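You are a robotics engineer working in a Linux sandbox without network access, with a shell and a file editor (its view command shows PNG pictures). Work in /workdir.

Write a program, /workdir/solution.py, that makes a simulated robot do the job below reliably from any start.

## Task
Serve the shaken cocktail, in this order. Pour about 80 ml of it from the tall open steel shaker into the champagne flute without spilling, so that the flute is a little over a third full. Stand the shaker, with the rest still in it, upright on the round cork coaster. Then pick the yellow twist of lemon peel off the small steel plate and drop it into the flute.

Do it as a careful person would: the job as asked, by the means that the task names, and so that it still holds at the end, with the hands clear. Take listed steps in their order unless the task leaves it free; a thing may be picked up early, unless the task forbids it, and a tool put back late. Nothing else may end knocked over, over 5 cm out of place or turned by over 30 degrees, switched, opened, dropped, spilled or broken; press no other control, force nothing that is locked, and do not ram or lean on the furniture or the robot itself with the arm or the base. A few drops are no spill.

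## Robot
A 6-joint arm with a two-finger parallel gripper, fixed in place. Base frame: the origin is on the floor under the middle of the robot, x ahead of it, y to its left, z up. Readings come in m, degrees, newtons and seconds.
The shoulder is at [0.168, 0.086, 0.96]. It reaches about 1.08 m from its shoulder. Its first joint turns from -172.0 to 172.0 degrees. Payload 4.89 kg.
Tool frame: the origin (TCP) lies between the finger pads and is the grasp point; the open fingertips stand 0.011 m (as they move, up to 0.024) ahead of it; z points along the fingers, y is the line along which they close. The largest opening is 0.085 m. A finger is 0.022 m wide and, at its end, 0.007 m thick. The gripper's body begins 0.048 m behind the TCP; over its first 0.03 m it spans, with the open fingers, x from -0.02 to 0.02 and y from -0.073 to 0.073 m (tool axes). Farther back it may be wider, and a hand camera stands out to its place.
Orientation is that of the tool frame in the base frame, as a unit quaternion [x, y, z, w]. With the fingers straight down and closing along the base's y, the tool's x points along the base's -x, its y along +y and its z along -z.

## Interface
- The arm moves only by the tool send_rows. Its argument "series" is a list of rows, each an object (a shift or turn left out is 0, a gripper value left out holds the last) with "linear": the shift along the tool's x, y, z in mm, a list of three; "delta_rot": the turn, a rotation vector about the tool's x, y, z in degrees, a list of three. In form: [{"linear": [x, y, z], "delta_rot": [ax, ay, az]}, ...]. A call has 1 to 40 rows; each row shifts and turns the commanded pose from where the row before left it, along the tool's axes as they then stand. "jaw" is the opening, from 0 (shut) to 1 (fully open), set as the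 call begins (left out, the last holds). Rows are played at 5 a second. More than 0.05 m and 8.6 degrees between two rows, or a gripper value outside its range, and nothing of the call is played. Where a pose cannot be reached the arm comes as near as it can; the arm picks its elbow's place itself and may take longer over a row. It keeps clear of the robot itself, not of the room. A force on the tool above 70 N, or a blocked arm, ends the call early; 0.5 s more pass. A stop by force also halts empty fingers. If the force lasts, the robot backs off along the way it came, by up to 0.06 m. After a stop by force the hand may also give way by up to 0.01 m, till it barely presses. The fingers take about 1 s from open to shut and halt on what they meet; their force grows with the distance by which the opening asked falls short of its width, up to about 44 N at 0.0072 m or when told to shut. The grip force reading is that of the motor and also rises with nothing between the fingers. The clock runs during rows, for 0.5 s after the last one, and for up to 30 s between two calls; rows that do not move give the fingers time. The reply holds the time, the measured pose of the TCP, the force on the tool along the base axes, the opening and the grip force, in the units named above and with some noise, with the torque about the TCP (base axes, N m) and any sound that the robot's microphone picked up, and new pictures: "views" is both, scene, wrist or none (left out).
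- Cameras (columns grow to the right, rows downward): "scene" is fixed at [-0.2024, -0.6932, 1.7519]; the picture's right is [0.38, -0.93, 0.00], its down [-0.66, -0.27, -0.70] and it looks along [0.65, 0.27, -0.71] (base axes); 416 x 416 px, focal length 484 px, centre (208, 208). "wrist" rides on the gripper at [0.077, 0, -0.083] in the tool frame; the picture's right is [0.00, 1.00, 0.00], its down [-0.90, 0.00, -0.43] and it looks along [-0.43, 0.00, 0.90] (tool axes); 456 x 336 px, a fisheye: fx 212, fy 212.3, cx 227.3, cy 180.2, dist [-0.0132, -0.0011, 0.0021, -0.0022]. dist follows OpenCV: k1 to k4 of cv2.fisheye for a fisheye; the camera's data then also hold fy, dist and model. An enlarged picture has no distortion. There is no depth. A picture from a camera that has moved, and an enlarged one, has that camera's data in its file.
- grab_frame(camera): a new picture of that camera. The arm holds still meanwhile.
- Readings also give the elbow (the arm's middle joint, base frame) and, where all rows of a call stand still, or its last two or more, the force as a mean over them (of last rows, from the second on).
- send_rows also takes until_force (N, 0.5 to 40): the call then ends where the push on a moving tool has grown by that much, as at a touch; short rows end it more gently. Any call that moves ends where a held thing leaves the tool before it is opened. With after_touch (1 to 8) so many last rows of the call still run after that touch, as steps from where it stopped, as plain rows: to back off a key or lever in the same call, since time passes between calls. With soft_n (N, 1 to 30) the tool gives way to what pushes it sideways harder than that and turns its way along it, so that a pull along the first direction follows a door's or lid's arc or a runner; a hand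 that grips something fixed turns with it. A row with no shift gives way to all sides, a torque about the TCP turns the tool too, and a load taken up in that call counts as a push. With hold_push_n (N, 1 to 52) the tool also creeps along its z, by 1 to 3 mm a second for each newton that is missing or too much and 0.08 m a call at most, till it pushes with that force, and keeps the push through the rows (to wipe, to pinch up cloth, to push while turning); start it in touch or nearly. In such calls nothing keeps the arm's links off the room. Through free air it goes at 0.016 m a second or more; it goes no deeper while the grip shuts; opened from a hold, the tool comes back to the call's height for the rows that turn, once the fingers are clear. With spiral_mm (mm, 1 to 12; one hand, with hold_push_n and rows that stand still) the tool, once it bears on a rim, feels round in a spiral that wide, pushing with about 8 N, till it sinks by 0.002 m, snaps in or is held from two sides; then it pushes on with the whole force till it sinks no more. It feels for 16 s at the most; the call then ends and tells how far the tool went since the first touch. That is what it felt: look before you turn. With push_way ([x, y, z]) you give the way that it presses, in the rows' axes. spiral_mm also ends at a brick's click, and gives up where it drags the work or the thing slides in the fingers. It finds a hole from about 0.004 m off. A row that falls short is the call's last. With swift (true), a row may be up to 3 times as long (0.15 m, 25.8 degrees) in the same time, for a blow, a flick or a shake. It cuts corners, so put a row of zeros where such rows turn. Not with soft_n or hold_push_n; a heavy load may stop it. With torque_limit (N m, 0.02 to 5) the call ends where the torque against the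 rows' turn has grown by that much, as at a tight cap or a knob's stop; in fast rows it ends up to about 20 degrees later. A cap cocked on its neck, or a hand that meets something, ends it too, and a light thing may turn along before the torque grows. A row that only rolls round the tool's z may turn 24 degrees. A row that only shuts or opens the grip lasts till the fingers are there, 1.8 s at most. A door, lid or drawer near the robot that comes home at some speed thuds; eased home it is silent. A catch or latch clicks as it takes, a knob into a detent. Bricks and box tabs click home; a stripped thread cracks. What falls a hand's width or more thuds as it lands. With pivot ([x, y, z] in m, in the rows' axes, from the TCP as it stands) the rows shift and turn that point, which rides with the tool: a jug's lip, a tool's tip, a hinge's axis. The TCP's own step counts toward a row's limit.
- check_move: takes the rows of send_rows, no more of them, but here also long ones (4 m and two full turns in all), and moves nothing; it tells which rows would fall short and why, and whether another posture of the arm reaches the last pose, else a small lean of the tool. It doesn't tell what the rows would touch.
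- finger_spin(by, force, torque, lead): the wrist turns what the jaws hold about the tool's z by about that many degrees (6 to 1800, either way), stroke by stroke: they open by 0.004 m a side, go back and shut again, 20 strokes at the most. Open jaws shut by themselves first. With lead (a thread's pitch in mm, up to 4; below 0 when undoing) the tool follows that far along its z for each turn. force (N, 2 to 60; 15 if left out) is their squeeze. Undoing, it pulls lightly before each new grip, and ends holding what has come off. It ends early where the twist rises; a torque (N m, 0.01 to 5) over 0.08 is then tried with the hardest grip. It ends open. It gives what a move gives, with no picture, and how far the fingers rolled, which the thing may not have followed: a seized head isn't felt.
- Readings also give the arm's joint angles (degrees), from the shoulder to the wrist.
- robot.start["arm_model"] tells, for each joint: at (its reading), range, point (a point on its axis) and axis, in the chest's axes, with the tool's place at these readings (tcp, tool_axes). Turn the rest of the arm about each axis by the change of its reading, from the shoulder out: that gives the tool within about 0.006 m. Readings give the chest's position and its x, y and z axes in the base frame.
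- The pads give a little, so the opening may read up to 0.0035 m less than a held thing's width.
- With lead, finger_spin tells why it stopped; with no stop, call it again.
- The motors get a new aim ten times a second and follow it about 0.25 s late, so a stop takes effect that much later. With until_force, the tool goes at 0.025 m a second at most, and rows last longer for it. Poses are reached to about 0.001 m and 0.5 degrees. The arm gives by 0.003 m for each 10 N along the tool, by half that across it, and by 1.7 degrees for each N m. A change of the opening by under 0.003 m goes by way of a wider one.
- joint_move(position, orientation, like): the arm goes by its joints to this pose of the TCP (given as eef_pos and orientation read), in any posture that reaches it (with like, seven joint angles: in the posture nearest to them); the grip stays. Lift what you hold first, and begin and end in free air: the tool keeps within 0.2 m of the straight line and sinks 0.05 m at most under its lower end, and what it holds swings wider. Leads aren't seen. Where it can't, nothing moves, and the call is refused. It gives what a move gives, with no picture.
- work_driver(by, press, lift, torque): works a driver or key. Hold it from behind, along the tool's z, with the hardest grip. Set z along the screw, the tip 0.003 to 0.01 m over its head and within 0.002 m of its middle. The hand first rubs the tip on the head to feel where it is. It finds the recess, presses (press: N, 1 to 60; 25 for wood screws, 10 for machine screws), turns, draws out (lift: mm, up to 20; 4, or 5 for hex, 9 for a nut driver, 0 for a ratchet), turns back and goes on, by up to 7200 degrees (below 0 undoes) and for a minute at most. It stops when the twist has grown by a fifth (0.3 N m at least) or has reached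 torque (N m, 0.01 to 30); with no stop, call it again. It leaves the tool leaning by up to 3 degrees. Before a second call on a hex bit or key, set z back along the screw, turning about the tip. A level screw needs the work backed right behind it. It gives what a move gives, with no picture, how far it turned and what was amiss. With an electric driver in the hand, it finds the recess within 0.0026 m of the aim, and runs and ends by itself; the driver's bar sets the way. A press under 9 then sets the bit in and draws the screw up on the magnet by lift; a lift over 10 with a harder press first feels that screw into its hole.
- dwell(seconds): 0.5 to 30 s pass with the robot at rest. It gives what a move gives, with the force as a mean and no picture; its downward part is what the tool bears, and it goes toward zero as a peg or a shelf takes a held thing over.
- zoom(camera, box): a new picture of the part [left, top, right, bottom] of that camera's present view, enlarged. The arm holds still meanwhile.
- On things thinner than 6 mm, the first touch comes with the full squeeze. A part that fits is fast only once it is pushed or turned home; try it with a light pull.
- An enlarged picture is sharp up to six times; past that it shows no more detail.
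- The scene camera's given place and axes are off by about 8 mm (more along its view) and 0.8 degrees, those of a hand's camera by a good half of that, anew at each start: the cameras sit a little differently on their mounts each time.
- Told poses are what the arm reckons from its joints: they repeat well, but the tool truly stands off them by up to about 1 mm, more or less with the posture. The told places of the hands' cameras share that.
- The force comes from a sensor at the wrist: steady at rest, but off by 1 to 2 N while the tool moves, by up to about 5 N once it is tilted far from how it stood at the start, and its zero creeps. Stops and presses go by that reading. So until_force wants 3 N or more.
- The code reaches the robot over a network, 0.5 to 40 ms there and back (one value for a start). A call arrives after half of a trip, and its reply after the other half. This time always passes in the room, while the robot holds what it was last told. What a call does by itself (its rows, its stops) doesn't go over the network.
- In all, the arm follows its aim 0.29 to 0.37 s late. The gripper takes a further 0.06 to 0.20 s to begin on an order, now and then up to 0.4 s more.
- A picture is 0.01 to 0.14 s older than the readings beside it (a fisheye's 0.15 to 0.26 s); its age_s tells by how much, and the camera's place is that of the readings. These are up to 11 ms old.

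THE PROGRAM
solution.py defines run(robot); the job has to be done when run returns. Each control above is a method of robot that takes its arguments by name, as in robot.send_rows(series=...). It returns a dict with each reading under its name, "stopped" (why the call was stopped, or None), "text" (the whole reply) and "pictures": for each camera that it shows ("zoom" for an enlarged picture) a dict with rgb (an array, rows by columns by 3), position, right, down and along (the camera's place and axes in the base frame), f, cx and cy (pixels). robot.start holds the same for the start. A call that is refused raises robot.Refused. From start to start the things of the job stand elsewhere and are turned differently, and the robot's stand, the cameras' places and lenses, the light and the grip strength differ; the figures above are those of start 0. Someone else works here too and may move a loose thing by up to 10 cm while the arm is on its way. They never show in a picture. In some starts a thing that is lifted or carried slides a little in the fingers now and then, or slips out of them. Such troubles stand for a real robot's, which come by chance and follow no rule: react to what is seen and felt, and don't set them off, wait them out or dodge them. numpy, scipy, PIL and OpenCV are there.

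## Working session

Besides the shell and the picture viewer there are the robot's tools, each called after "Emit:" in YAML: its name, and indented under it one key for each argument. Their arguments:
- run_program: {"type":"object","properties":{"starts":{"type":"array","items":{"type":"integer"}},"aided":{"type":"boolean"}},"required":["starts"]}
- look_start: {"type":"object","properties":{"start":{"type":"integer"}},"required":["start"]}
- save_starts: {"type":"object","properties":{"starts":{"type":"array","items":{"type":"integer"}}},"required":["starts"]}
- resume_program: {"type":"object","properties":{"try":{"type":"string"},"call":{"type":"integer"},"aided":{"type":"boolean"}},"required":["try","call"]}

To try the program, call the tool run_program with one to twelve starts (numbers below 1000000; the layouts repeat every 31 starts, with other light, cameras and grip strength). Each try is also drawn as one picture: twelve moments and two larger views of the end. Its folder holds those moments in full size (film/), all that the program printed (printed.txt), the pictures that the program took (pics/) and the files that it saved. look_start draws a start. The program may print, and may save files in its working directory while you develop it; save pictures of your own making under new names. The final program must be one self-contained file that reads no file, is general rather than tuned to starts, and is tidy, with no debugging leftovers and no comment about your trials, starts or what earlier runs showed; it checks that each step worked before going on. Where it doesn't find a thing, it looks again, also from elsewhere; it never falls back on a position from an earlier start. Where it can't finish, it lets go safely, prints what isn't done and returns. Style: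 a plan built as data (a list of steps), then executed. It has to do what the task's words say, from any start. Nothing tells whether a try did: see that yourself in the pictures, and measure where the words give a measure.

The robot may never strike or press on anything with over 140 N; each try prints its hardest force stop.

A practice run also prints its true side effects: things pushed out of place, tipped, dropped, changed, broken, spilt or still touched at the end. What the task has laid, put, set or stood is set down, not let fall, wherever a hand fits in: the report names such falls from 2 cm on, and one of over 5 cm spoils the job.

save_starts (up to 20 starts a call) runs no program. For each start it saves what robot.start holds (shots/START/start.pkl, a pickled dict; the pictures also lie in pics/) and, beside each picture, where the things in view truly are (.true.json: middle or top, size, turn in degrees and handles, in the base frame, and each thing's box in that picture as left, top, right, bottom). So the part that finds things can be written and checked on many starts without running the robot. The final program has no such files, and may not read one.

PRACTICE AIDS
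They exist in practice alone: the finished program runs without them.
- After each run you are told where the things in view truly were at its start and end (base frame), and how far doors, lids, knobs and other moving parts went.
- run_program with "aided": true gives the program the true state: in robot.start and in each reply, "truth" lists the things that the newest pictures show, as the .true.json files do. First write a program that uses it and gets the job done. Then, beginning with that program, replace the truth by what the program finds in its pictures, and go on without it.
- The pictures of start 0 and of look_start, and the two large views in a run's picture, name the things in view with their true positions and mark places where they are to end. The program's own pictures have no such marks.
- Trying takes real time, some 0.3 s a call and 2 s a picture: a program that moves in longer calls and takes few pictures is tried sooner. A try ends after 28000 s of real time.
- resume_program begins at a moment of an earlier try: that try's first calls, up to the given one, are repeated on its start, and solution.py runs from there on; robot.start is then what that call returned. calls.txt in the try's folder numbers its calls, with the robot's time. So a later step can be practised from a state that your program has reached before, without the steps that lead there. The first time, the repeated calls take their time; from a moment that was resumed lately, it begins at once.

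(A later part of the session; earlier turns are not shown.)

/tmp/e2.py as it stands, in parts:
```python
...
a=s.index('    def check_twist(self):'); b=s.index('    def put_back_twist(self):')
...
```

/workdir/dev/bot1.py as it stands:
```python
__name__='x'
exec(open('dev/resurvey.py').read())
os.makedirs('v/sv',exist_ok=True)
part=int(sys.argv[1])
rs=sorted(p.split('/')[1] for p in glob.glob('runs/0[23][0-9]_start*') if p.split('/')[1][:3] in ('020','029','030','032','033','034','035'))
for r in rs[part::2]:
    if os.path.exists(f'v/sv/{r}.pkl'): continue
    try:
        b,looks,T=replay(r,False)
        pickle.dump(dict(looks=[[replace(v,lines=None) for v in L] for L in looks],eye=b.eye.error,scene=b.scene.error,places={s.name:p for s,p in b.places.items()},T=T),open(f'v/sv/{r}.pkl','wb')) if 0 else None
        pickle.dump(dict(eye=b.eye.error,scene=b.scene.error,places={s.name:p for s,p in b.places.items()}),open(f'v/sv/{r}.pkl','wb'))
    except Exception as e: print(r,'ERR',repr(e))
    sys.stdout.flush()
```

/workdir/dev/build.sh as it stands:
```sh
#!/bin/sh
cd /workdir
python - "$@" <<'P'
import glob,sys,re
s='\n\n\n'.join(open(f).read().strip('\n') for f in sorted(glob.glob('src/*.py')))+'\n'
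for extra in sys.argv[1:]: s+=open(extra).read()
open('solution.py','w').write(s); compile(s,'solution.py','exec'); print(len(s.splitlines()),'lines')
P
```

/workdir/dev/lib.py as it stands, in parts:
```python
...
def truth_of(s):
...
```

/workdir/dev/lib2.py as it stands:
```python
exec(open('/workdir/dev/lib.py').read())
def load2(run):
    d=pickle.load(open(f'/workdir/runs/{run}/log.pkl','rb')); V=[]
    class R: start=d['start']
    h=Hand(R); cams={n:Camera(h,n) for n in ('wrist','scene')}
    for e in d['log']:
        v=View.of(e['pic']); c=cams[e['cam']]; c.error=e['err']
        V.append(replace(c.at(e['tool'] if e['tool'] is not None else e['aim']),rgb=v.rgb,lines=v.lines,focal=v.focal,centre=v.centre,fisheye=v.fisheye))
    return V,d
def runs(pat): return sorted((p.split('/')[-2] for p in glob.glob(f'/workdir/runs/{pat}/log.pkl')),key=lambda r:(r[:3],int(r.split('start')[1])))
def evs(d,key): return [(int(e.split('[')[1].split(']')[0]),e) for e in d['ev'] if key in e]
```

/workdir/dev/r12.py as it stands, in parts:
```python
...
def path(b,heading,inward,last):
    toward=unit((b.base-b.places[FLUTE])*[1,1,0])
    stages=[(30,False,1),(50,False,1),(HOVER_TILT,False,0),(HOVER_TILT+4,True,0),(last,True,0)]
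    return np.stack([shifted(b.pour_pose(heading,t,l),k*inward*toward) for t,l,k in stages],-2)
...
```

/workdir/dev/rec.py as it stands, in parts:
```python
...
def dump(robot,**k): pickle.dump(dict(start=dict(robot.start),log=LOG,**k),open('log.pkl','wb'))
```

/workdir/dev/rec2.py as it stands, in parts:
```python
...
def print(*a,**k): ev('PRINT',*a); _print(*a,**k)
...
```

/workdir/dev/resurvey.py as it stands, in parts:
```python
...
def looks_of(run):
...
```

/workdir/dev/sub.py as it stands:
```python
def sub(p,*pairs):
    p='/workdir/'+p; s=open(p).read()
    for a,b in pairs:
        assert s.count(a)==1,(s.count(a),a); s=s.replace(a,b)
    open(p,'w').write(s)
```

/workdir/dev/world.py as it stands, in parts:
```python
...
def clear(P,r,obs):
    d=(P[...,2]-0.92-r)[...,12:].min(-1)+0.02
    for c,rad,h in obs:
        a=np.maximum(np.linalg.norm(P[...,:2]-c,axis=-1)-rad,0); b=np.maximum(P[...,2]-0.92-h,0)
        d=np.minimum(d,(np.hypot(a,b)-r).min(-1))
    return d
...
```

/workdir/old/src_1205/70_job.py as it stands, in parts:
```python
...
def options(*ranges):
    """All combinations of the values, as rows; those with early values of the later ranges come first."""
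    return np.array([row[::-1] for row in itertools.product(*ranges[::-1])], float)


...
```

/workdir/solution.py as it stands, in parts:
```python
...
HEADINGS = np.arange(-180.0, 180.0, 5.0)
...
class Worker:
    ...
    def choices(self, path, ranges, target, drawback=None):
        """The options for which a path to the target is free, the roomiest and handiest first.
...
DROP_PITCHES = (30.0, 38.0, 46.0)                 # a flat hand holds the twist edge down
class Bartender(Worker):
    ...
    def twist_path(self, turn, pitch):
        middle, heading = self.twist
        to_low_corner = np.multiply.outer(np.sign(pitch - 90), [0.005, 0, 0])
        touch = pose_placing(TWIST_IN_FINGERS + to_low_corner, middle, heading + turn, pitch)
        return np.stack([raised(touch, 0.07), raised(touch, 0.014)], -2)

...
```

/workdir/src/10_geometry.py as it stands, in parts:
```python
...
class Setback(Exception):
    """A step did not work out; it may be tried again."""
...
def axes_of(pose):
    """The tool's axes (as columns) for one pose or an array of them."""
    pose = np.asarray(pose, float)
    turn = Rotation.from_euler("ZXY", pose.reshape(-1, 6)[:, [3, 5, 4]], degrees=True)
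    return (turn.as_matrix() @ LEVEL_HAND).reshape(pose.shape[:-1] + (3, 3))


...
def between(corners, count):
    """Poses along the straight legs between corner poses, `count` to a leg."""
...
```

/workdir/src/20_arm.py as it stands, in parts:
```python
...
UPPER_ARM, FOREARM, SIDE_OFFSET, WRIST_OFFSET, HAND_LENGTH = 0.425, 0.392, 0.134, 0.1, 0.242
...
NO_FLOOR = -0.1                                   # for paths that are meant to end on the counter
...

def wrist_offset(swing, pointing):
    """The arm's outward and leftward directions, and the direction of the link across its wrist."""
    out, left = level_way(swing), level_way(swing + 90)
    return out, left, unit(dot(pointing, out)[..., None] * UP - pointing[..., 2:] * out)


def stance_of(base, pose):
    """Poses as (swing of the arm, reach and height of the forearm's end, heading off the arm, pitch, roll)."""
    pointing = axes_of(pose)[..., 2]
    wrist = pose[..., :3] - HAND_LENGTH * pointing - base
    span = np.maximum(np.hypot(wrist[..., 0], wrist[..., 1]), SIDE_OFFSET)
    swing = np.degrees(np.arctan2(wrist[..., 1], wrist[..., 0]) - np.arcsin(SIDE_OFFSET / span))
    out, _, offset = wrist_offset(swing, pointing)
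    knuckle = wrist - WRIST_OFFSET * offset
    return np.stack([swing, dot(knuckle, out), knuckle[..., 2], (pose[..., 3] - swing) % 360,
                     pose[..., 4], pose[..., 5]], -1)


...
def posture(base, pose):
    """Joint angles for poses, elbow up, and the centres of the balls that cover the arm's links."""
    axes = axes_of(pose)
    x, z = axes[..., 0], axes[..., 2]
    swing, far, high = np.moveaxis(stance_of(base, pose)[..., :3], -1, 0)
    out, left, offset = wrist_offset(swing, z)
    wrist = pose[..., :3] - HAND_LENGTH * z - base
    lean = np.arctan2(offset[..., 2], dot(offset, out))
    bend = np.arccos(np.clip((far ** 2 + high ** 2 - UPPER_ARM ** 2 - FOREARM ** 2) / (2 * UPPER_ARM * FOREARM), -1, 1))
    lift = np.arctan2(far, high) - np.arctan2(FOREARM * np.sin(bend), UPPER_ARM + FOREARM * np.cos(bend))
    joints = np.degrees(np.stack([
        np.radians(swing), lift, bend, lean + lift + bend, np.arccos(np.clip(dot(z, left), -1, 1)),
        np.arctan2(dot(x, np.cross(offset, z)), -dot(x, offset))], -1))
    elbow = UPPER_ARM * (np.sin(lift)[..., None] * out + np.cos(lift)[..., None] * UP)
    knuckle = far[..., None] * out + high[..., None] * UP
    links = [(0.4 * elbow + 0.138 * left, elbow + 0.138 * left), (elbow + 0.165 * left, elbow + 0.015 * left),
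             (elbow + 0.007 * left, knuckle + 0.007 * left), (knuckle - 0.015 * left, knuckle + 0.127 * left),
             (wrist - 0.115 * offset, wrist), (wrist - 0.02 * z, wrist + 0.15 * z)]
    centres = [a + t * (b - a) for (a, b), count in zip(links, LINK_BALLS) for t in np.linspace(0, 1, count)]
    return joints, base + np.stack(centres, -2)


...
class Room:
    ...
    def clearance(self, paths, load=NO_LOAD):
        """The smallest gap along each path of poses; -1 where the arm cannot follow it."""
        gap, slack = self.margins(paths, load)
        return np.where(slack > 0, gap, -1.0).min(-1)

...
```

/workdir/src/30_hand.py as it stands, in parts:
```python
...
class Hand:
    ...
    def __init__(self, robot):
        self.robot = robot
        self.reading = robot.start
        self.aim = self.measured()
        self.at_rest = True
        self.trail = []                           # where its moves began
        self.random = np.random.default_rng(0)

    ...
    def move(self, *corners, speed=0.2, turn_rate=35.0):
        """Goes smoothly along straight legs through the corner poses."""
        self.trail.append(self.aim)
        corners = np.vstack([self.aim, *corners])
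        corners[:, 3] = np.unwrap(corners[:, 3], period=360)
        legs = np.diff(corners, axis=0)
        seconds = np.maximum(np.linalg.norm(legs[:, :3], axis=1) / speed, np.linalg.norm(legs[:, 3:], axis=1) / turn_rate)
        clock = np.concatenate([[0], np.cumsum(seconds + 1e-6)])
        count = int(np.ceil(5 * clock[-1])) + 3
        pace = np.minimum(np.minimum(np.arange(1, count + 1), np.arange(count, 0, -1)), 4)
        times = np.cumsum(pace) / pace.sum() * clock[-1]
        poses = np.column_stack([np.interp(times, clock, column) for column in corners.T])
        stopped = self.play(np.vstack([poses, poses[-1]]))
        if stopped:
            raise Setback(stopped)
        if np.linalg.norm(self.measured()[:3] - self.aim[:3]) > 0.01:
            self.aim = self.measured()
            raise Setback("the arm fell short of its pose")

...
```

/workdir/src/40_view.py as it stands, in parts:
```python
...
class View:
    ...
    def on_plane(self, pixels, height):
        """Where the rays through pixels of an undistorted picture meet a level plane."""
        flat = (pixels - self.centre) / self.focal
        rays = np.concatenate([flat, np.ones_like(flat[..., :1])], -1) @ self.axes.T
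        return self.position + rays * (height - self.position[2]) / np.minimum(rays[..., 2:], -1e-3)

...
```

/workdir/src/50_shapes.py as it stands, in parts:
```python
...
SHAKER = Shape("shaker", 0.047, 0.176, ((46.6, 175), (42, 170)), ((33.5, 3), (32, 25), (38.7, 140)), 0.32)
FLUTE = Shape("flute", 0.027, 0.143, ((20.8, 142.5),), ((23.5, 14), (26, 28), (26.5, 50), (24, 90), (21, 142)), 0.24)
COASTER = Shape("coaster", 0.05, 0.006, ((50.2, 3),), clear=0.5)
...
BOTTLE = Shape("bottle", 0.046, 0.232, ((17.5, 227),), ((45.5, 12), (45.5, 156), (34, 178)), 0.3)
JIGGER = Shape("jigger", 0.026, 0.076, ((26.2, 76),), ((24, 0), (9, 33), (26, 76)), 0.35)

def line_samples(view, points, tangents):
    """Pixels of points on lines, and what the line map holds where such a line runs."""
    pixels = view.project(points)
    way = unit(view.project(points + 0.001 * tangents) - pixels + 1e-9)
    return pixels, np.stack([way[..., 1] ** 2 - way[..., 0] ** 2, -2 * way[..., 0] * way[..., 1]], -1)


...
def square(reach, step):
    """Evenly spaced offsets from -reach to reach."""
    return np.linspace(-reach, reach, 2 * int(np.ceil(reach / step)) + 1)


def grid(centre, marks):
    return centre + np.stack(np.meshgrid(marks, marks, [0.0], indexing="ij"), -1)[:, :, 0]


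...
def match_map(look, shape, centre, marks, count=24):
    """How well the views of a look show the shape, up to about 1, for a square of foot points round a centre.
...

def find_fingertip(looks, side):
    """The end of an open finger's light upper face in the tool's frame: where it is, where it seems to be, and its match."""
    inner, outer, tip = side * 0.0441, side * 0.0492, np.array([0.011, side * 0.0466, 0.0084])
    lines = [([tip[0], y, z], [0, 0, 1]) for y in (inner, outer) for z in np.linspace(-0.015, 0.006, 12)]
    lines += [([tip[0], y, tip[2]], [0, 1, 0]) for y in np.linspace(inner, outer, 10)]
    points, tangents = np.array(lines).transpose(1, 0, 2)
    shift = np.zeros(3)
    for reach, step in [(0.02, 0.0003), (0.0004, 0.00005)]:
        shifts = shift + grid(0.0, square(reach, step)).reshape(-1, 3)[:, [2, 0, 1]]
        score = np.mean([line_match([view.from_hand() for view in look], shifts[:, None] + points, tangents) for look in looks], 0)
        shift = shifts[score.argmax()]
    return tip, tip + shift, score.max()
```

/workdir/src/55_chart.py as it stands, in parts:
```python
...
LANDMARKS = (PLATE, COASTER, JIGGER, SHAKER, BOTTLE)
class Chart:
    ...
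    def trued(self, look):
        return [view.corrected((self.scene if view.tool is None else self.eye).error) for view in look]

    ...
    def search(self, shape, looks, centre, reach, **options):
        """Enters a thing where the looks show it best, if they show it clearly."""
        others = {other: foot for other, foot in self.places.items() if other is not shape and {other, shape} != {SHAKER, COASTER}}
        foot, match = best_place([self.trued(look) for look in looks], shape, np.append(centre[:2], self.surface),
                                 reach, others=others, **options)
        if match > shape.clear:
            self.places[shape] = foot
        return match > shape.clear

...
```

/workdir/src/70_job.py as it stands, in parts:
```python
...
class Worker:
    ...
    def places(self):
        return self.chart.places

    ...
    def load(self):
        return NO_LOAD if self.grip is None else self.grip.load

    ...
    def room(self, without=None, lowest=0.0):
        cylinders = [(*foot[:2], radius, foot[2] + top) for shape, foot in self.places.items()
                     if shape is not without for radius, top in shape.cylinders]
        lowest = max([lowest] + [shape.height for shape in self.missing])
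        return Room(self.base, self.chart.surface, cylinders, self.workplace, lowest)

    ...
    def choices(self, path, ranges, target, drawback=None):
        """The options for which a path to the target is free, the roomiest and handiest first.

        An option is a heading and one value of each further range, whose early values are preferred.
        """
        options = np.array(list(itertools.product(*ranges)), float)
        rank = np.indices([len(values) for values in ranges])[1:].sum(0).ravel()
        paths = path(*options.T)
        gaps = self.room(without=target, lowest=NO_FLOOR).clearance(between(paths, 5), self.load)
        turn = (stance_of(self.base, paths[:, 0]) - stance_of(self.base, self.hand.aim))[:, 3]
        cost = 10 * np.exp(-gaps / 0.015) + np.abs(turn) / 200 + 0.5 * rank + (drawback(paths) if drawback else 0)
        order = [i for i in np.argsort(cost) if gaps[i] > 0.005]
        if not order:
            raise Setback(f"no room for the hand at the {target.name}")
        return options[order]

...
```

View /workdir/v/s.png

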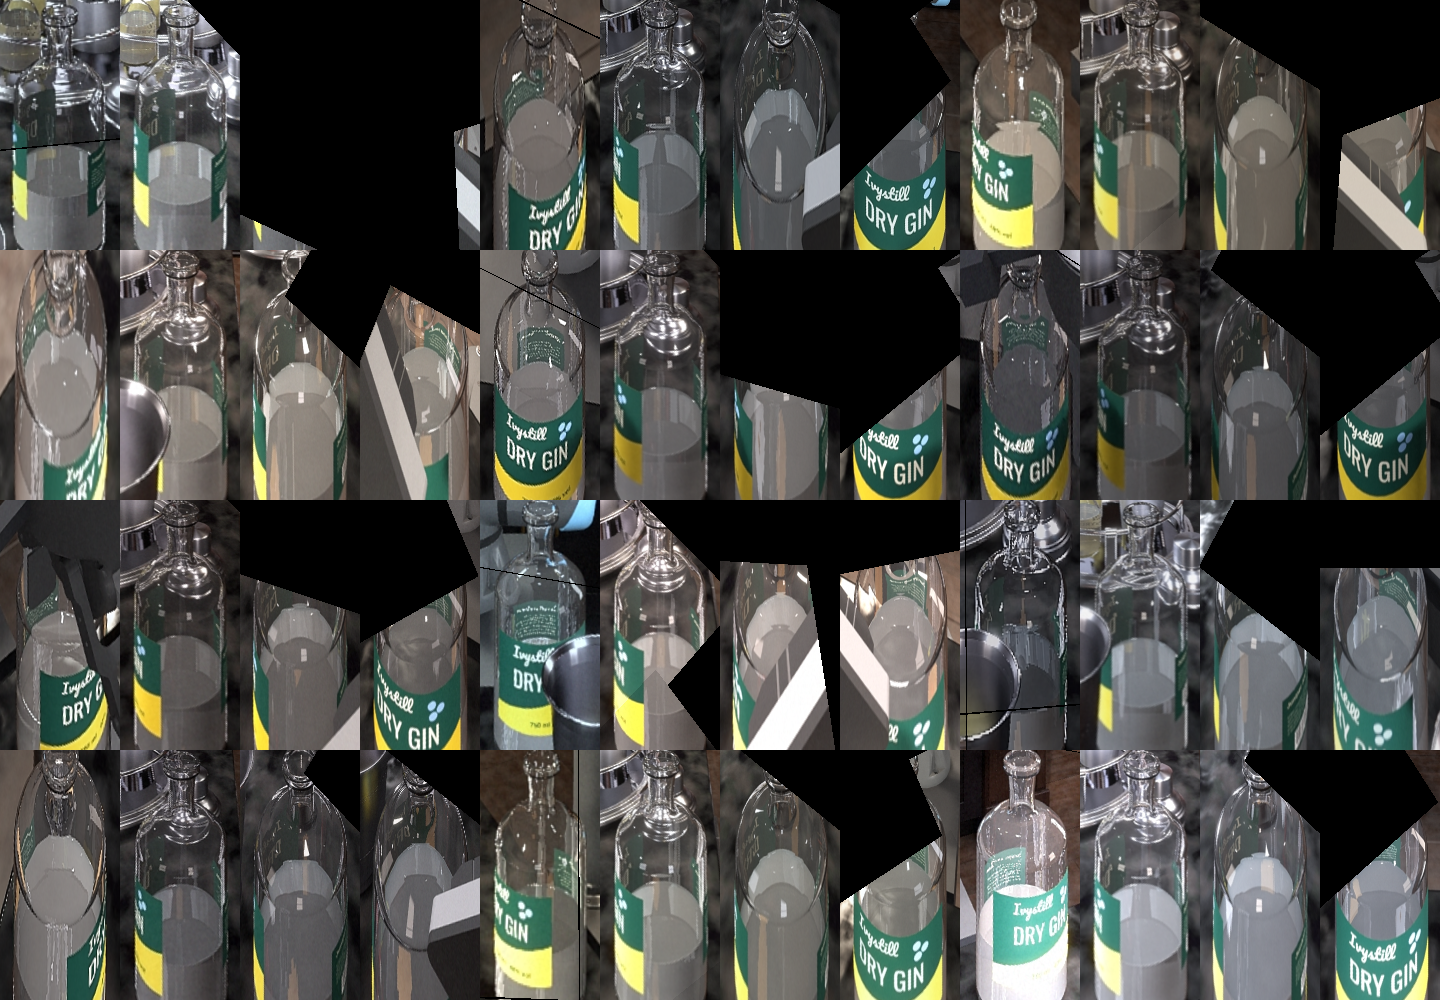

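```bash
cd /workdir; export OMP_NUM_THREADS=1; cat > dev/bot3.py <<'P'
__name__='x'
exec(open('dev/resurvey.py').read())
def spots_of(look,height):
    out=[]
    for view in look:
        red, green, blue = np.moveaxis(cv2.blur(view.rgb,(5,5))[::6,::6].astype(float), -1, 0)
        out.append(view.on_plane(6.0*np.argwhere((green > 1.3*red+8) & (green > 1.05*blue))[:, ::-1],height))
    return np.vstack(out)
rs=sorted(p.split('/')[1] for p in glob.glob('runs/0[23][0-9]_start*') if p.split('/')[1][:3] in ('020','029','030','034','035'))
ALL={}
for r in rs:
    try: b,looks=looks_of(r)
    except Exception as e: print(r,'ERR'); continue
    T=truth_of(int(r.split('start')[1])); s=[spots_of(L,0.92+0.085) for L in looks]; ALL[r]=(s,T)
    d=[np.linalg.norm(x[:,:2]-T['bottle'],axis=1) for x in s]
    print(r,*['%4d/%-4d'%((x<0.1).sum(),(x>=0.1).sum()) for x in d],flush=True)
pickle.dump(ALL,open('v/spots.pkl','wb'))
P
timeout 570 python dev/bot3.py; sort v/b0.txt v/b2.txt | grep "^03[45]" | cut -c1-120
```

```text
020_start125   19/0      19/0       9/0     212/0   
020_start126    2/0      10/0      29/0      88/0   
020_start128   17/0      21/0       0/0       0/0      17/0   
020_start129   21/0      18/0      10/0     188/0   
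020_start130   29/0      14/0      17/0      12/0   
020_start131   37/0      18/0      14/0      98/0   
020_start132   41/0      16/0      12/0     141/0   
020_start133   32/0      16/0      13/0     111/0   
020_start134   10/0      17/0       8/0      36/0   
020_start135   13/0      16/0      21/0      40/0   
020_start136   26/0      20/0      22/0      94/0   
020_start137   29/0      18/0      18/0      70/0   
029_start138   24/0      18/0      15/0      37/0   
029_start139   14/0       0/0      24/0      31/0   
029_start140   13/0      16/0      29/0      94/0   
029_start141   50/0       9/0       8/0      76/0   
029_start142   37/0      19/0      17/0      88/0   
029_start143   62/0      17/0      32/0     156/0   
029_start144   12/0      12/0      15/0     136/0   
029_start145   62/0      21/0      32/0       8/0   
029_start146   13/0      18/0      11/0     199/0   
029_start147   37/0      15/0       5/0     151/0   
029_start148   35/0      13/0      16/0     176/0   
029_start149    6/0      18/0      20/0      12/0   
030_start139   14/0       0/0      22/0      27/0   
030_start150   39/0      20/0      19/0     128/0   
030_start151   12/0      18/0      17/0      88/0   
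030_start152   28/0      29/0      20/0     162/0   
030_start153   52/0      28/0      14/0      64/0   
030_start154   25/0      17/0      20/0       8/0   
030_start155   33/0      14/0      15/0      55/0   
030_start156   29/0      19/0      13/0     181/0   
030_start157    3/0       7/0      32/0      85/0   
030_start158   44/0      19/0      17/0     176/0   
030_start159    8/0      14/0      22/0      10/0   
030_start160   30/0      14/0       3/0     185/0   
034_start161   30/0      17/0      24/0      13/0   
034_start162   38/0      20/0      14/0      85/0   
034_start163   29/0      20/0      22/0     166/0   
034_start164    6/0      19/0      21/0     107/0   
034_start165   30/0      16/0       9/0      38/0   
034_start166   40/0      21/0      28/0      33/0   
034_start167   36/0      19/0      24/0      15/0   
034_start168    7/0      11/0      17/0      65/0   
034_start169   21/0      17/0      16/0      27/0   
034_start170   16/0       0/0      24/0      37/0   
034_start171   67/0      12/0      11/0     149/0   
034_start172   19/0      18/0      13/0     158/0   
035_start173   33/0      19/0      10/0     118/0   
035_start174   34/0      18/0      22/0     179/0   
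035_start175   14/0      16/0       8/0     142/0   
035_start176   15/0      22/0      34/0       8/0   
035_start177   98/0      16/0      20/0     184/0   
035_start178   25/0      19/0      20/0     198/0   
035_start179   17/0      17/0      26/0     100/0   
035_start180    7/0      15/0      21/0      13/0   
035_start181   15/0      20/0       8/0     135/0   
035_start182   21/0      15/0      15/0      76/0   
035_start183   37/0      18/0      15/0     157/0   
035_start184    3/0      18/0      19/0      48/0   
034_start161 4 {'plate': 1, 'coaster': 1, 'jigger': 1, 'shaker': 2, 'bottle': 0, 'flute': 2}
034_start163 4 {'plate': 2, 'coaster': 1, 'jigger': 1, 'shaker': 1, 'bottle': 2, 'flute': 1}
034_start165 4 {'plate': 1, 'coaster': 2, 'jigger': 1, 'shaker': 1, 'bottle': 2, 'flute': 1}
034_start167 4 {'plate': 2, 'coaster': 3, 'jigger': 2, 'shaker': 2, 'bottle': 2, 'flute': 2}
034_start169 4 {'plate': 1, 'coaster': 1, 'jigger': 0, 'shaker': 1, 'bottle': 1, 'flute': 3}
034_start171 4 {'plate': 1, 'coaster': 1, 'jigger': 1, 'shaker': 1, 'bottle': 1, 'flute': 1}
035_start173 4 {'plate': 1, 'coaster': 2, 'jigger': 1, 'shaker': 1, 'bottle': 2, 'flute': 2}
035_start175 4 {'plate': 1, 'coaster': 0, 'jigger': 0, 'shaker': 1, 'bottle': 1, 'flute': 1}
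035_start177 4 {'plate': 1, 'coaster': 2, 'jigger': 1, 'shaker': 0, 'bottle': 1, 'flute': 4}
035_start179 4 {'plate': 2, 'coaster': 2, 'jigger': 2, 'shaker': 2, 'bottle': 2, 'flute': 1}
035_start181 4 {'plate': 1, 'coaster': 1, 'jigger': 0, 'shaker': 1, 'bottle': 0, 'flute': 0}
035_start183 4 {'plate': 1, 'coaster': 0, 'jigger': 1, 'shaker': 1, 'bottle': 1, 'flute': 1}
```

```bash
cd /workdir; export OMP_NUM_THREADS=1; pkill -f bot1.py; python - <<'P'
exec(open('dev/sub.py').read())
sub('src/50_shapes.py',('''def find_fingertip(''','''def label_spots(view, surface):
    """Where the green that a view shows would be if it were the bottle's label."""
    red, green, blue = np.moveaxis(cv2.blur(view.rgb, (5, 5))[::6, ::6].astype(float), -1, 0)
    pixels = 6.0 * np.argwhere((green > 1.3 * red + 8) & (green > 1.05 * blue))[:, ::-1]
    return view.on_plane(pixels, surface + LABEL_HEIGHT)


def find_fingertip('''),('''

def line_samples(''','''LABEL_HEIGHT = 0.085                              # of the green on the bottle


def line_samples('''))
sub('src/55_chart.py',('''        others = {other: foot for other, foot in self.places.items() if other is not shape and {other, shape} != {SHAKER, COASTER}}
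        foot, match = best_place([self.trued(look) for look in looks], shape, np.append(centre[:2], self.surface),
                                 reach, others=others, **options)
''','''        looks = [self.trued(look) for look in looks]
        if shape is BOTTLE:
            label = np.vstack([label_spots(view, self.surface) for look in looks for view in look])
            if not len(label):
                return False
            centre, reach = np.median(label, 0), 0.08
        others = {other: foot for other, foot in self.places.items()
                  if other is not shape and {other, shape} != {SHAKER, COASTER}}
        foot, match = best_place(looks, shape, np.append(centre[:2], self.surface), reach, others=others, **options)
'''))
P
sed -n 44,54p src/50_shapes.py; cat > dev/bot4.py <<'P'
__name__='x'
exec(open('dev/resurvey.py').read())
rs=sorted(p.split('/')[1] for p in glob.glob('runs/0[23][0-9]_start*') if p.split('/')[1][:3] in ('020','029','030','034','035'))
bp=best_place; OUT=[]
def best_place(*a,**k):
    r=bp(*a,**k); OUT.append('%4d %.2f (c %3d) |'%(1e3*np.linalg.norm(r[0][:2]-T['bottle']),r[1],1e3*np.abs(a[2][:2]-T['bottle']).max())); return r
for r in rs[int(sys.argv[1])::2]:
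    b,looks=looks_of(r); T=truth_of(int(r.split('start')[1])); OUT.clear(); m=np.append(T['plate'],.92)
    b.chart.search(BOTTLE,looks[:1],m,0.6,step=0.003)
    for n in (3,4): b.chart.search(BOTTLE,looks[1:n],m,0.4,slack=0.008)
    print(r,*OUT,flush=True)
P
(python dev/bot4.py 0 > v/b0.txt 2>&1 &) ; timeout 500 python dev/bot4.py 1 > v/b1.txt 2>&1; sleep 5; sort v/b0.txt v/b1.txt
```

```text
        for r, h, angle, _, slope in parts:
            cos, sin, zero = np.cos(angle), np.sin(angle), np.zeros_like(angle)
            points.append(foot[..., None, :] + np.stack([r * cos, r * sin, zero + h], -1))
            tangents.append(np.stack([-sin, cos, zero], -1) if slope is None else
                            unit(np.cross(np.stack([cos, sin, zero - slope], -1), points[-1] - eye)))
        return np.concatenate(points, -2), np.concatenate(tangents, -2), np.concatenate([p[3] for p in parts], -1)


SHAKER = Shape("shaker", 0.047, 0.176, ((46.6, 175), (42, 170)), ((33.5, 3), (32, 25), (38.7, 140)), 0.32)
FLUTE = Shape("flute", 0.027, 0.143, ((20.8, 142.5),), ((23.5, 14), (26, 28), (26.5, 50), (24, 90), (21, 142)), 0.24)
COASTER = Shape("coaster", 0.05, 0.006, ((50.2, 3),), clear=0.5)
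020_start125    8 0.42 (c  38) |    7 0.44 (c  34) |    6 0.46 (c  20) |
020_start126   20 0.28 (c  24) |    3 0.39 (c  39) |    2 0.37 (c  20) |
020_start128   17 0.35 (c  33) |   11 0.27 (c  25) |   11 0.27 (c  25) |
020_start129   14 0.34 (c  38) |    8 0.48 (c  35) |    8 0.47 (c  24) |
020_start130   18 0.53 (c  42) |    4 0.38 (c  20) |    4 0.39 (c  18) |
020_start131    3 0.46 (c  23) |    8 0.38 (c  33) |    8 0.41 (c  23) |
020_start132   14 0.49 (c  12) |    3 0.49 (c  28) |    2 0.54 (c  27) |
020_start133   11 0.48 (c  36) |    1 0.42 (c  26) |    0 0.46 (c  29) |
020_start134   25 0.35 (c  48) |    4 0.40 (c  27) |    6 0.40 (c  32) |
020_start135   20 0.40 (c  20) |    6 0.42 (c  36) |    3 0.44 (c  24) |
020_start136    3 0.48 (c  26) |    2 0.51 (c  27) |    3 0.53 (c  26) |
020_start137    8 0.46 (c  29) |    6 0.45 (c  31) |    6 0.43 (c  27) |
029_start138   27 0.52 (c  19) |    3 0.50 (c  29) |    3 0.52 (c  34) |
029_start139   13 0.53 (c  40) |    5 0.42 (c  29) |    4 0.43 (c  34) |
029_start140    9 0.31 (c  24) |    5 0.41 (c  38) |    5 0.41 (c  23) |
029_start141   26 0.46 (c  21) |    3 0.45 (c  25) |    3 0.45 (c  25) |
029_start142    8 0.51 (c  28) |    5 0.41 (c  27) |    9 0.43 (c  24) |
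029_start143    6 0.45 (c  25) |    6 0.42 (c  30) |    2 0.41 (c  26) |
029_start144    6 0.41 (c  33) |    9 0.45 (c  27) |    9 0.45 (c  22) |
029_start145    9 0.47 (c  32) |    3 0.47 (c  24) |    3 0.47 (c  23) |
029_start146    7 0.41 (c  21) |    2 0.47 (c  28) |    2 0.44 (c  24) |
029_start147    4 0.45 (c  31) |    0 0.35 (c  27) |    0 0.35 (c  27) |
029_start148   15 0.35 (c  10) |    3 0.41 (c  26) |    2 0.42 (c  23) |
029_start149    7 0.39 (c  42) |    7 0.46 (c  27) |    4 0.46 (c  25) |
030_start139   13 0.53 (c  40) |    5 0.43 (c  32) |    5 0.44 (c  35) |
030_start150   29 0.22 (c  21) |    1 0.39 (c  28) |    2 0.41 (c  28) |
030_start151   29 0.42 (c  35) |    8 0.52 (c  31) |    8 0.52 (c  22) |
030_start152   32 0.45 (c  62) |    2 0.43 (c  29) |    2 0.42 (c  23) |
030_start153   11 0.24 (c  12) |    5 0.36 (c  30) |    3 0.41 (c  29) |
030_start154   23 0.46 (c  25) |    5 0.47 (c  27) |    4 0.45 (c  25) |
030_start155   21 0.57 (c  21) |    0 0.53 (c  22) |    0 0.53 (c  26) |
030_start156   15 0.37 (c  29) |    4 0.44 (c  28) |    2 0.52 (c  26) |
030_start157   69 0.30 (c  29) |    7 0.36 (c  37) |    3 0.40 (c  27) |
030_start158    5 0.43 (c  26) |    1 0.48 (c  26) |    1 0.48 (c  25) |
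030_start159   13 0.45 (c  18) |    3 0.42 (c  25) |    4 0.44 (c  25) |
030_start160   14 0.51 (c  24) |    8 0.33 (c  32) |    6 0.37 (c  27) |
034_start161    3 0.51 (c  33) |    5 0.47 (c  24) |    5 0.48 (c  21) |
034_start162    9 0.44 (c  25) |    1 0.47 (c  39) |    4 0.45 (c  28) |
034_start163    4 0.35 (c  25) |    1 0.48 (c  25) |    3 0.50 (c  22) |
034_start164    9 0.51 (c  35) |    3 0.53 (c  27) |    4 0.54 (c  26) |
034_start165   29 0.39 (c  35) |    3 0.37 (c  31) |    3 0.37 (c  35) |
034_start166   19 0.41 (c  39) |    2 0.46 (c  37) |    3 0.45 (c  39) |
034_start167    8 0.46 (c  18) |   10 0.55 (c  31) |    9 0.56 (c  27) |
034_start168   22 0.40 (c  13) |    8 0.47 (c  28) |    7 0.48 (c  24) |
034_start169   40 0.41 (c  25) |    5 0.45 (c  26) |    5 0.46 (c  32) |
034_start170   14 0.60 (c  23) |    7 0.35 (c  34) |    4 0.37 (c  35) |
034_start171   28 0.42 (c   6) |    4 0.46 (c  44) |    4 0.45 (c  24) |
034_start172   10 0.37 (c  33) |    8 0.43 (c  27) |    3 0.48 (c  28) |
035_start173   10 0.44 (c  38) |    4 0.33 (c  30) |    4 0.32 (c  21) |
035_start174    7 0.56 (c  30) |    5 0.48 (c  22) |    5 0.47 (c  25) |
035_start175   22 0.38 (c  24) |    3 0.45 (c  31) |    1 0.47 (c  26) |
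035_start176   21 0.38 (c  37) |   16 0.48 (c  33) |   16 0.47 (c  32) |
035_start177   36 0.41 (c  19) |    6 0.49 (c  27) |    3 0.53 (c  30) |
035_start178    7 0.25 (c  28) |    3 0.41 (c  28) |    4 0.41 (c  25) |
035_start179   23 0.32 (c  24) |   12 0.44 (c  26) |    2 0.46 (c  26) |
035_start180   16 0.39 (c   8) |    5 0.41 (c  24) |    4 0.45 (c  19) |
035_start181    3 0.36 (c  46) |    7 0.43 (c  34) |    7 0.43 (c  29) |
035_start182   15 0.42 (c  20) |    3 0.46 (c  27) |    0 0.47 (c  27) |
035_start183    8 0.47 (c  18) |    3 0.42 (c  24) |    3 0.45 (c  35) |
035_start184    6 0.20 (c  26) |    0 0.34 (c  26) |    1 0.34 (c  30) |
```

```bash
cd /workdir; export OMP_NUM_THREADS=1; python - <<'P'
exec(open('dev/sub.py').read())
sub('src/30_hand.py',('''        self.random = np''','''        self.snags = []                           # poses at which a move was stopped
        self.random = np'''),('''        if stopped:
            raise Setback(stopped)''','''        if stopped:
            self.snags.append(self.aim)
            raise Setback(stopped)'''))
sub('src/70_job.py',('''        paths = path(*options.T)
        gaps = self.room(without=target, lowest=NO_FLOOR).clearance(between(paths, 5), self.load)
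''','''        paths = path(*options.T)
        poses = between(paths, 5)
        gaps = self.room(without=target, lowest=NO_FLOOR).clearance(poses, self.load)
'''),('''        order = [i for i''','''        for snag in self.hand.snags:
            cost += 10 * np.exp(-np.linalg.norm(wrist_of(poses) - wrist_of(snag), axis=-1).min(-1) / 0.06)
        order = [i for i'''))
sub('src/20_arm.py',('''def wrist_offset(''','''def wrist_of(pose):
    return pose[..., :3] - HAND_LENGTH * axes_of(pose)[..., 2]


def wrist_offset('''),('''    wrist = pose[..., :3] - HAND_LENGTH * pointing - base
''','''    wrist = wrist_of(pose) - base
'''),('''    wrist = pose[..., :3] - HAND_LENGTH * z - base
''','''    wrist = wrist_of(pose) - base
'''))
P
cat > dev/bot5.py <<'P'
__name__='x'
exec(open('dev/resurvey.py').read())
rs=sorted(p.split('/')[1] for p in glob.glob('runs/0[23][0-9]_start*') if p.split('/')[1][:3] in ('020','029','030','034','035'))
def margin(looks,shape,centre,slack,votes,others):
    step=0.002; marks=square(0.4,step); feet=grid(centre,marks); w=2*int(round(slack/step))+1
    sc=np.sort([ndimage.maximum_filter(match_map(l,shape,centre,marks),w) for l in looks],0)[-votes:].mean(0)
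    for o in others: sc[np.linalg.norm(feet[...,:2]-T[o.name],axis=-1)<0.75*(shape.radius+o.radius)]=-1
    near=np.linalg.norm(feet[...,:2]-T[shape.name],axis=-1)<0.03
    return '%s %.2f/%.2f'%(shape.name,sc[near].max(),sc[~near].max())
for r in rs[::-1][int(sys.argv[1])::2]:
    b,looks=looks_of(r); T=truth_of(int(r.split('start')[1])); m=np.append(np.mean([T[n] for n in ('plate','coaster','shaker','bottle')],0),.92)
    out=[margin(looks[1:3],s,m,0.008,2,LANDMARKS[:LANDMARKS.index(s)]) for s in (JIGGER,SHAKER)]
    if os.path.exists(f'v/sv/{r}.pkl'):
        c=pickle.load(open(f'v/sv/{r}.pkl','rb')); b.eye.error,b.scene.error=c['eye'],c['scene']; m[2]=c['places']['plate'][2]
        out.append(margin([b.chart.trued(l) for l in looks],FLUTE,m,0.002,4,LANDMARKS))
    print(r,*out,flush=True)
P
(timeout 540 python dev/bot5.py 0 > v/b0.txt 2>&1 &) ; timeout 540 python dev/bot5.py 1 > v/b1.txt 2>&1; sleep 10; sort v/b0.txt v/b1.txt
```

```text
020_start125 jigger 0.69/0.22 shaker 0.54/0.23 flute 0.49/0.18
020_start126 jigger 0.54/0.22 shaker 0.54/0.26 flute 0.48/0.19
020_start128 jigger 0.19/0.21 shaker 0.51/0.18 flute 0.38/0.18
020_start129 jigger 0.70/0.25 shaker 0.57/0.28 flute 0.43/0.19
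020_start130 jigger 0.64/0.28 shaker 0.40/0.23 flute 0.38/0.15
020_start131 jigger 0.62/0.26 shaker 0.43/0.26 flute 0.45/0.14
020_start132 jigger 0.66/0.22 shaker 0.56/0.24 flute 0.47/0.18
020_start133 jigger 0.73/0.26 shaker 0.51/0.23 flute 0.52/0.16
020_start134 jigger 0.68/0.23 shaker 0.55/0.30 flute 0.49/0.17
020_start135 jigger 0.65/0.24 shaker 0.52/0.33 flute 0.43/0.18
020_start136 jigger 0.69/0.23 shaker 0.53/0.25 flute 0.42/0.14
020_start137 jigger 0.63/0.25 shaker 0.42/0.24 flute 0.39/0.14
029_start138 jigger 0.70/0.25 shaker 0.49/0.31 flute 0.48/0.15
029_start139 jigger 0.69/0.24 shaker 0.54/0.26 flute 0.45/0.15
029_start140 jigger 0.57/0.23 shaker 0.57/0.24 flute 0.39/0.20
029_start141 jigger 0.66/0.25 shaker 0.53/0.25 flute 0.42/0.16
029_start142 jigger 0.60/0.23 shaker 0.57/0.25 flute 0.42/0.15
029_start143 jigger 0.62/0.24 shaker 0.49/0.22 flute 0.43/0.18
029_start144 jigger 0.71/0.23 shaker 0.56/0.25 flute 0.37/0.16
029_start145 jigger 0.72/0.24 shaker 0.57/0.26 flute 0.49/0.16
029_start146 jigger 0.63/0.20 shaker 0.49/0.27 flute 0.48/0.16
029_start147 jigger 0.61/0.24 shaker 0.38/0.22 flute 0.41/0.15
029_start148 jigger 0.64/0.27 shaker 0.58/0.25 flute 0.44/0.15
029_start149 jigger 0.69/0.25 shaker 0.50/0.27 flute 0.37/0.19
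030_start139 jigger 0.68/0.24 shaker 0.55/0.26 flute 0.44/0.16
030_start150 jigger 0.64/0.22 shaker 0.51/0.22 flute 0.45/0.16
030_start151 jigger 0.61/0.25 shaker 0.48/0.33 flute 0.49/0.19
030_start152 jigger 0.80/0.32 shaker 0.57/0.24 flute 0.54/0.15
030_start153 jigger 0.71/0.24 shaker 0.55/0.22 flute 0.51/0.14
030_start154 jigger 0.71/0.25 shaker 0.58/0.29 flute 0.39/0.19
030_start155 jigger 0.69/0.21 shaker 0.61/0.27 flute 0.44/0.18
030_start156 jigger 0.72/0.25 shaker 0.47/0.24 flute 0.47/0.19
030_start157 jigger 0.48/0.20 shaker 0.50/0.24 flute 0.40/0.16
030_start158 jigger 0.67/0.23 shaker 0.49/0.27 flute 0.35/0.14
030_start159 jigger 0.52/0.25 shaker 0.48/0.20 flute 0.45/0.22
030_start160 jigger 0.60/0.21 shaker 0.43/0.22 flute 0.49/0.18
034_start161 jigger 0.74/0.26 shaker 0.52/0.26 flute 0.49/0.16
034_start162 jigger 0.68/0.23 shaker 0.54/0.23
034_start163 jigger 0.73/0.26 shaker 0.56/0.30 flute 0.48/0.19
034_start164 jigger 0.75/0.28 shaker 0.58/0.29
034_start165 jigger 0.63/0.21 shaker 0.51/0.24 flute 0.46/0.14
034_start166 jigger 0.65/0.25 shaker 0.50/0.25
034_start167 jigger 0.68/0.23 shaker 0.55/0.35 flute 0.48/0.17
034_start168 jigger 0.64/0.28 shaker 0.47/0.23
034_start169 jigger 0.61/0.22 shaker 0.50/0.26 flute 0.39/0.15
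034_start170 jigger 0.66/0.23 shaker 0.54/0.27
034_start171 jigger 0.61/0.21 shaker 0.46/0.26 flute 0.38/0.18
034_start172 jigger 0.71/0.22 shaker 0.56/0.29
035_start173 jigger 0.60/0.22 shaker 0.53/0.21 flute 0.36/0.17
035_start174 jigger 0.62/0.23 shaker 0.50/0.27
035_start175 jigger 0.68/0.23 shaker 0.55/0.22 flute 0.38/0.16
035_start176 jigger 0.69/0.24 shaker 0.46/0.36
035_start177 jigger 0.72/0.25 shaker 0.60/0.25 flute 0.44/0.15
035_start178 jigger 0.68/0.21 shaker 0.43/0.28
035_start179 jigger 0.69/0.25 shaker 0.60/0.29 flute 0.48/0.17
035_start180 jigger 0.68/0.26 shaker 0.47/0.21
035_start181 jigger 0.59/0.23 shaker 0.53/0.24 flute 0.50/0.18
035_start182 jigger 0.62/0.24 shaker 0.42/0.23
035_start183 jigger 0.65/0.23 shaker 0.49/0.29 flute 0.41/0.15
035_start184 jigger 0.61/0.23 shaker 0.43/0.21
```

```bash
cd /workdir; export OMP_NUM_THREADS=1; dev/build.sh; cp solution.py old/solution_036.py; cat >> dev/u2.py <<'P'
print('=====')
P[BOTTLE]=np.array([0.368,-0.312,0.92]); b.hand.aim=b.twist_path(0,90)[0]
print(b.choices(b.drop_path,(HEADINGS,DROP_PITCHES),FLUTE,b.bad_ground)[:6].T)
b.hand.snags.append(pp[2]); b.hand.aim=pp[0]
print(b.choices(b.drop_path,(HEADINGS,DROP_PITCHES),FLUTE,b.bad_ground)[:6].T)
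P
python dev/u2.py | sed -n '/=====/,$p'; python dev/resurvey.py 035_start184
```

```text
1446 lines
=====
[[-145. -150. -140. -145.  -60. -140.]
 [  38.   38.   38.   46.   30.   46.]]
[[-145. -150. -140. -145. -140. -150.]
 [  38.   38.   38.   46.   46.   46.]]
   plate 1 [ 0.572 -0.661  0.92 ] 0.687 err 3
   coaster 1 [ 0.506 -0.463  0.92 ] 0.629 err 2
   shaker 1 [ 0.218 -0.568  0.92 ] 0.44 err 4
   plate 2 [ 0.568 -0.656  0.92 ] 0.637 err 5
   coaster 2 [ 0.505 -0.464  0.92 ] 0.866 err 1
   jigger 2 [ 0.38  -0.494  0.92 ] 0.628 err 1
   shaker 2 [ 0.222 -0.568  0.92 ] 0.437 err 4
   flute 4 [ 0.344 -0.728  0.92 ] 0.409 err 1
035_start184 4 {'plate': 1, 'coaster': 0, 'jigger': 1, 'shaker': 0, 'bottle': 2, 'flute': 1}
```

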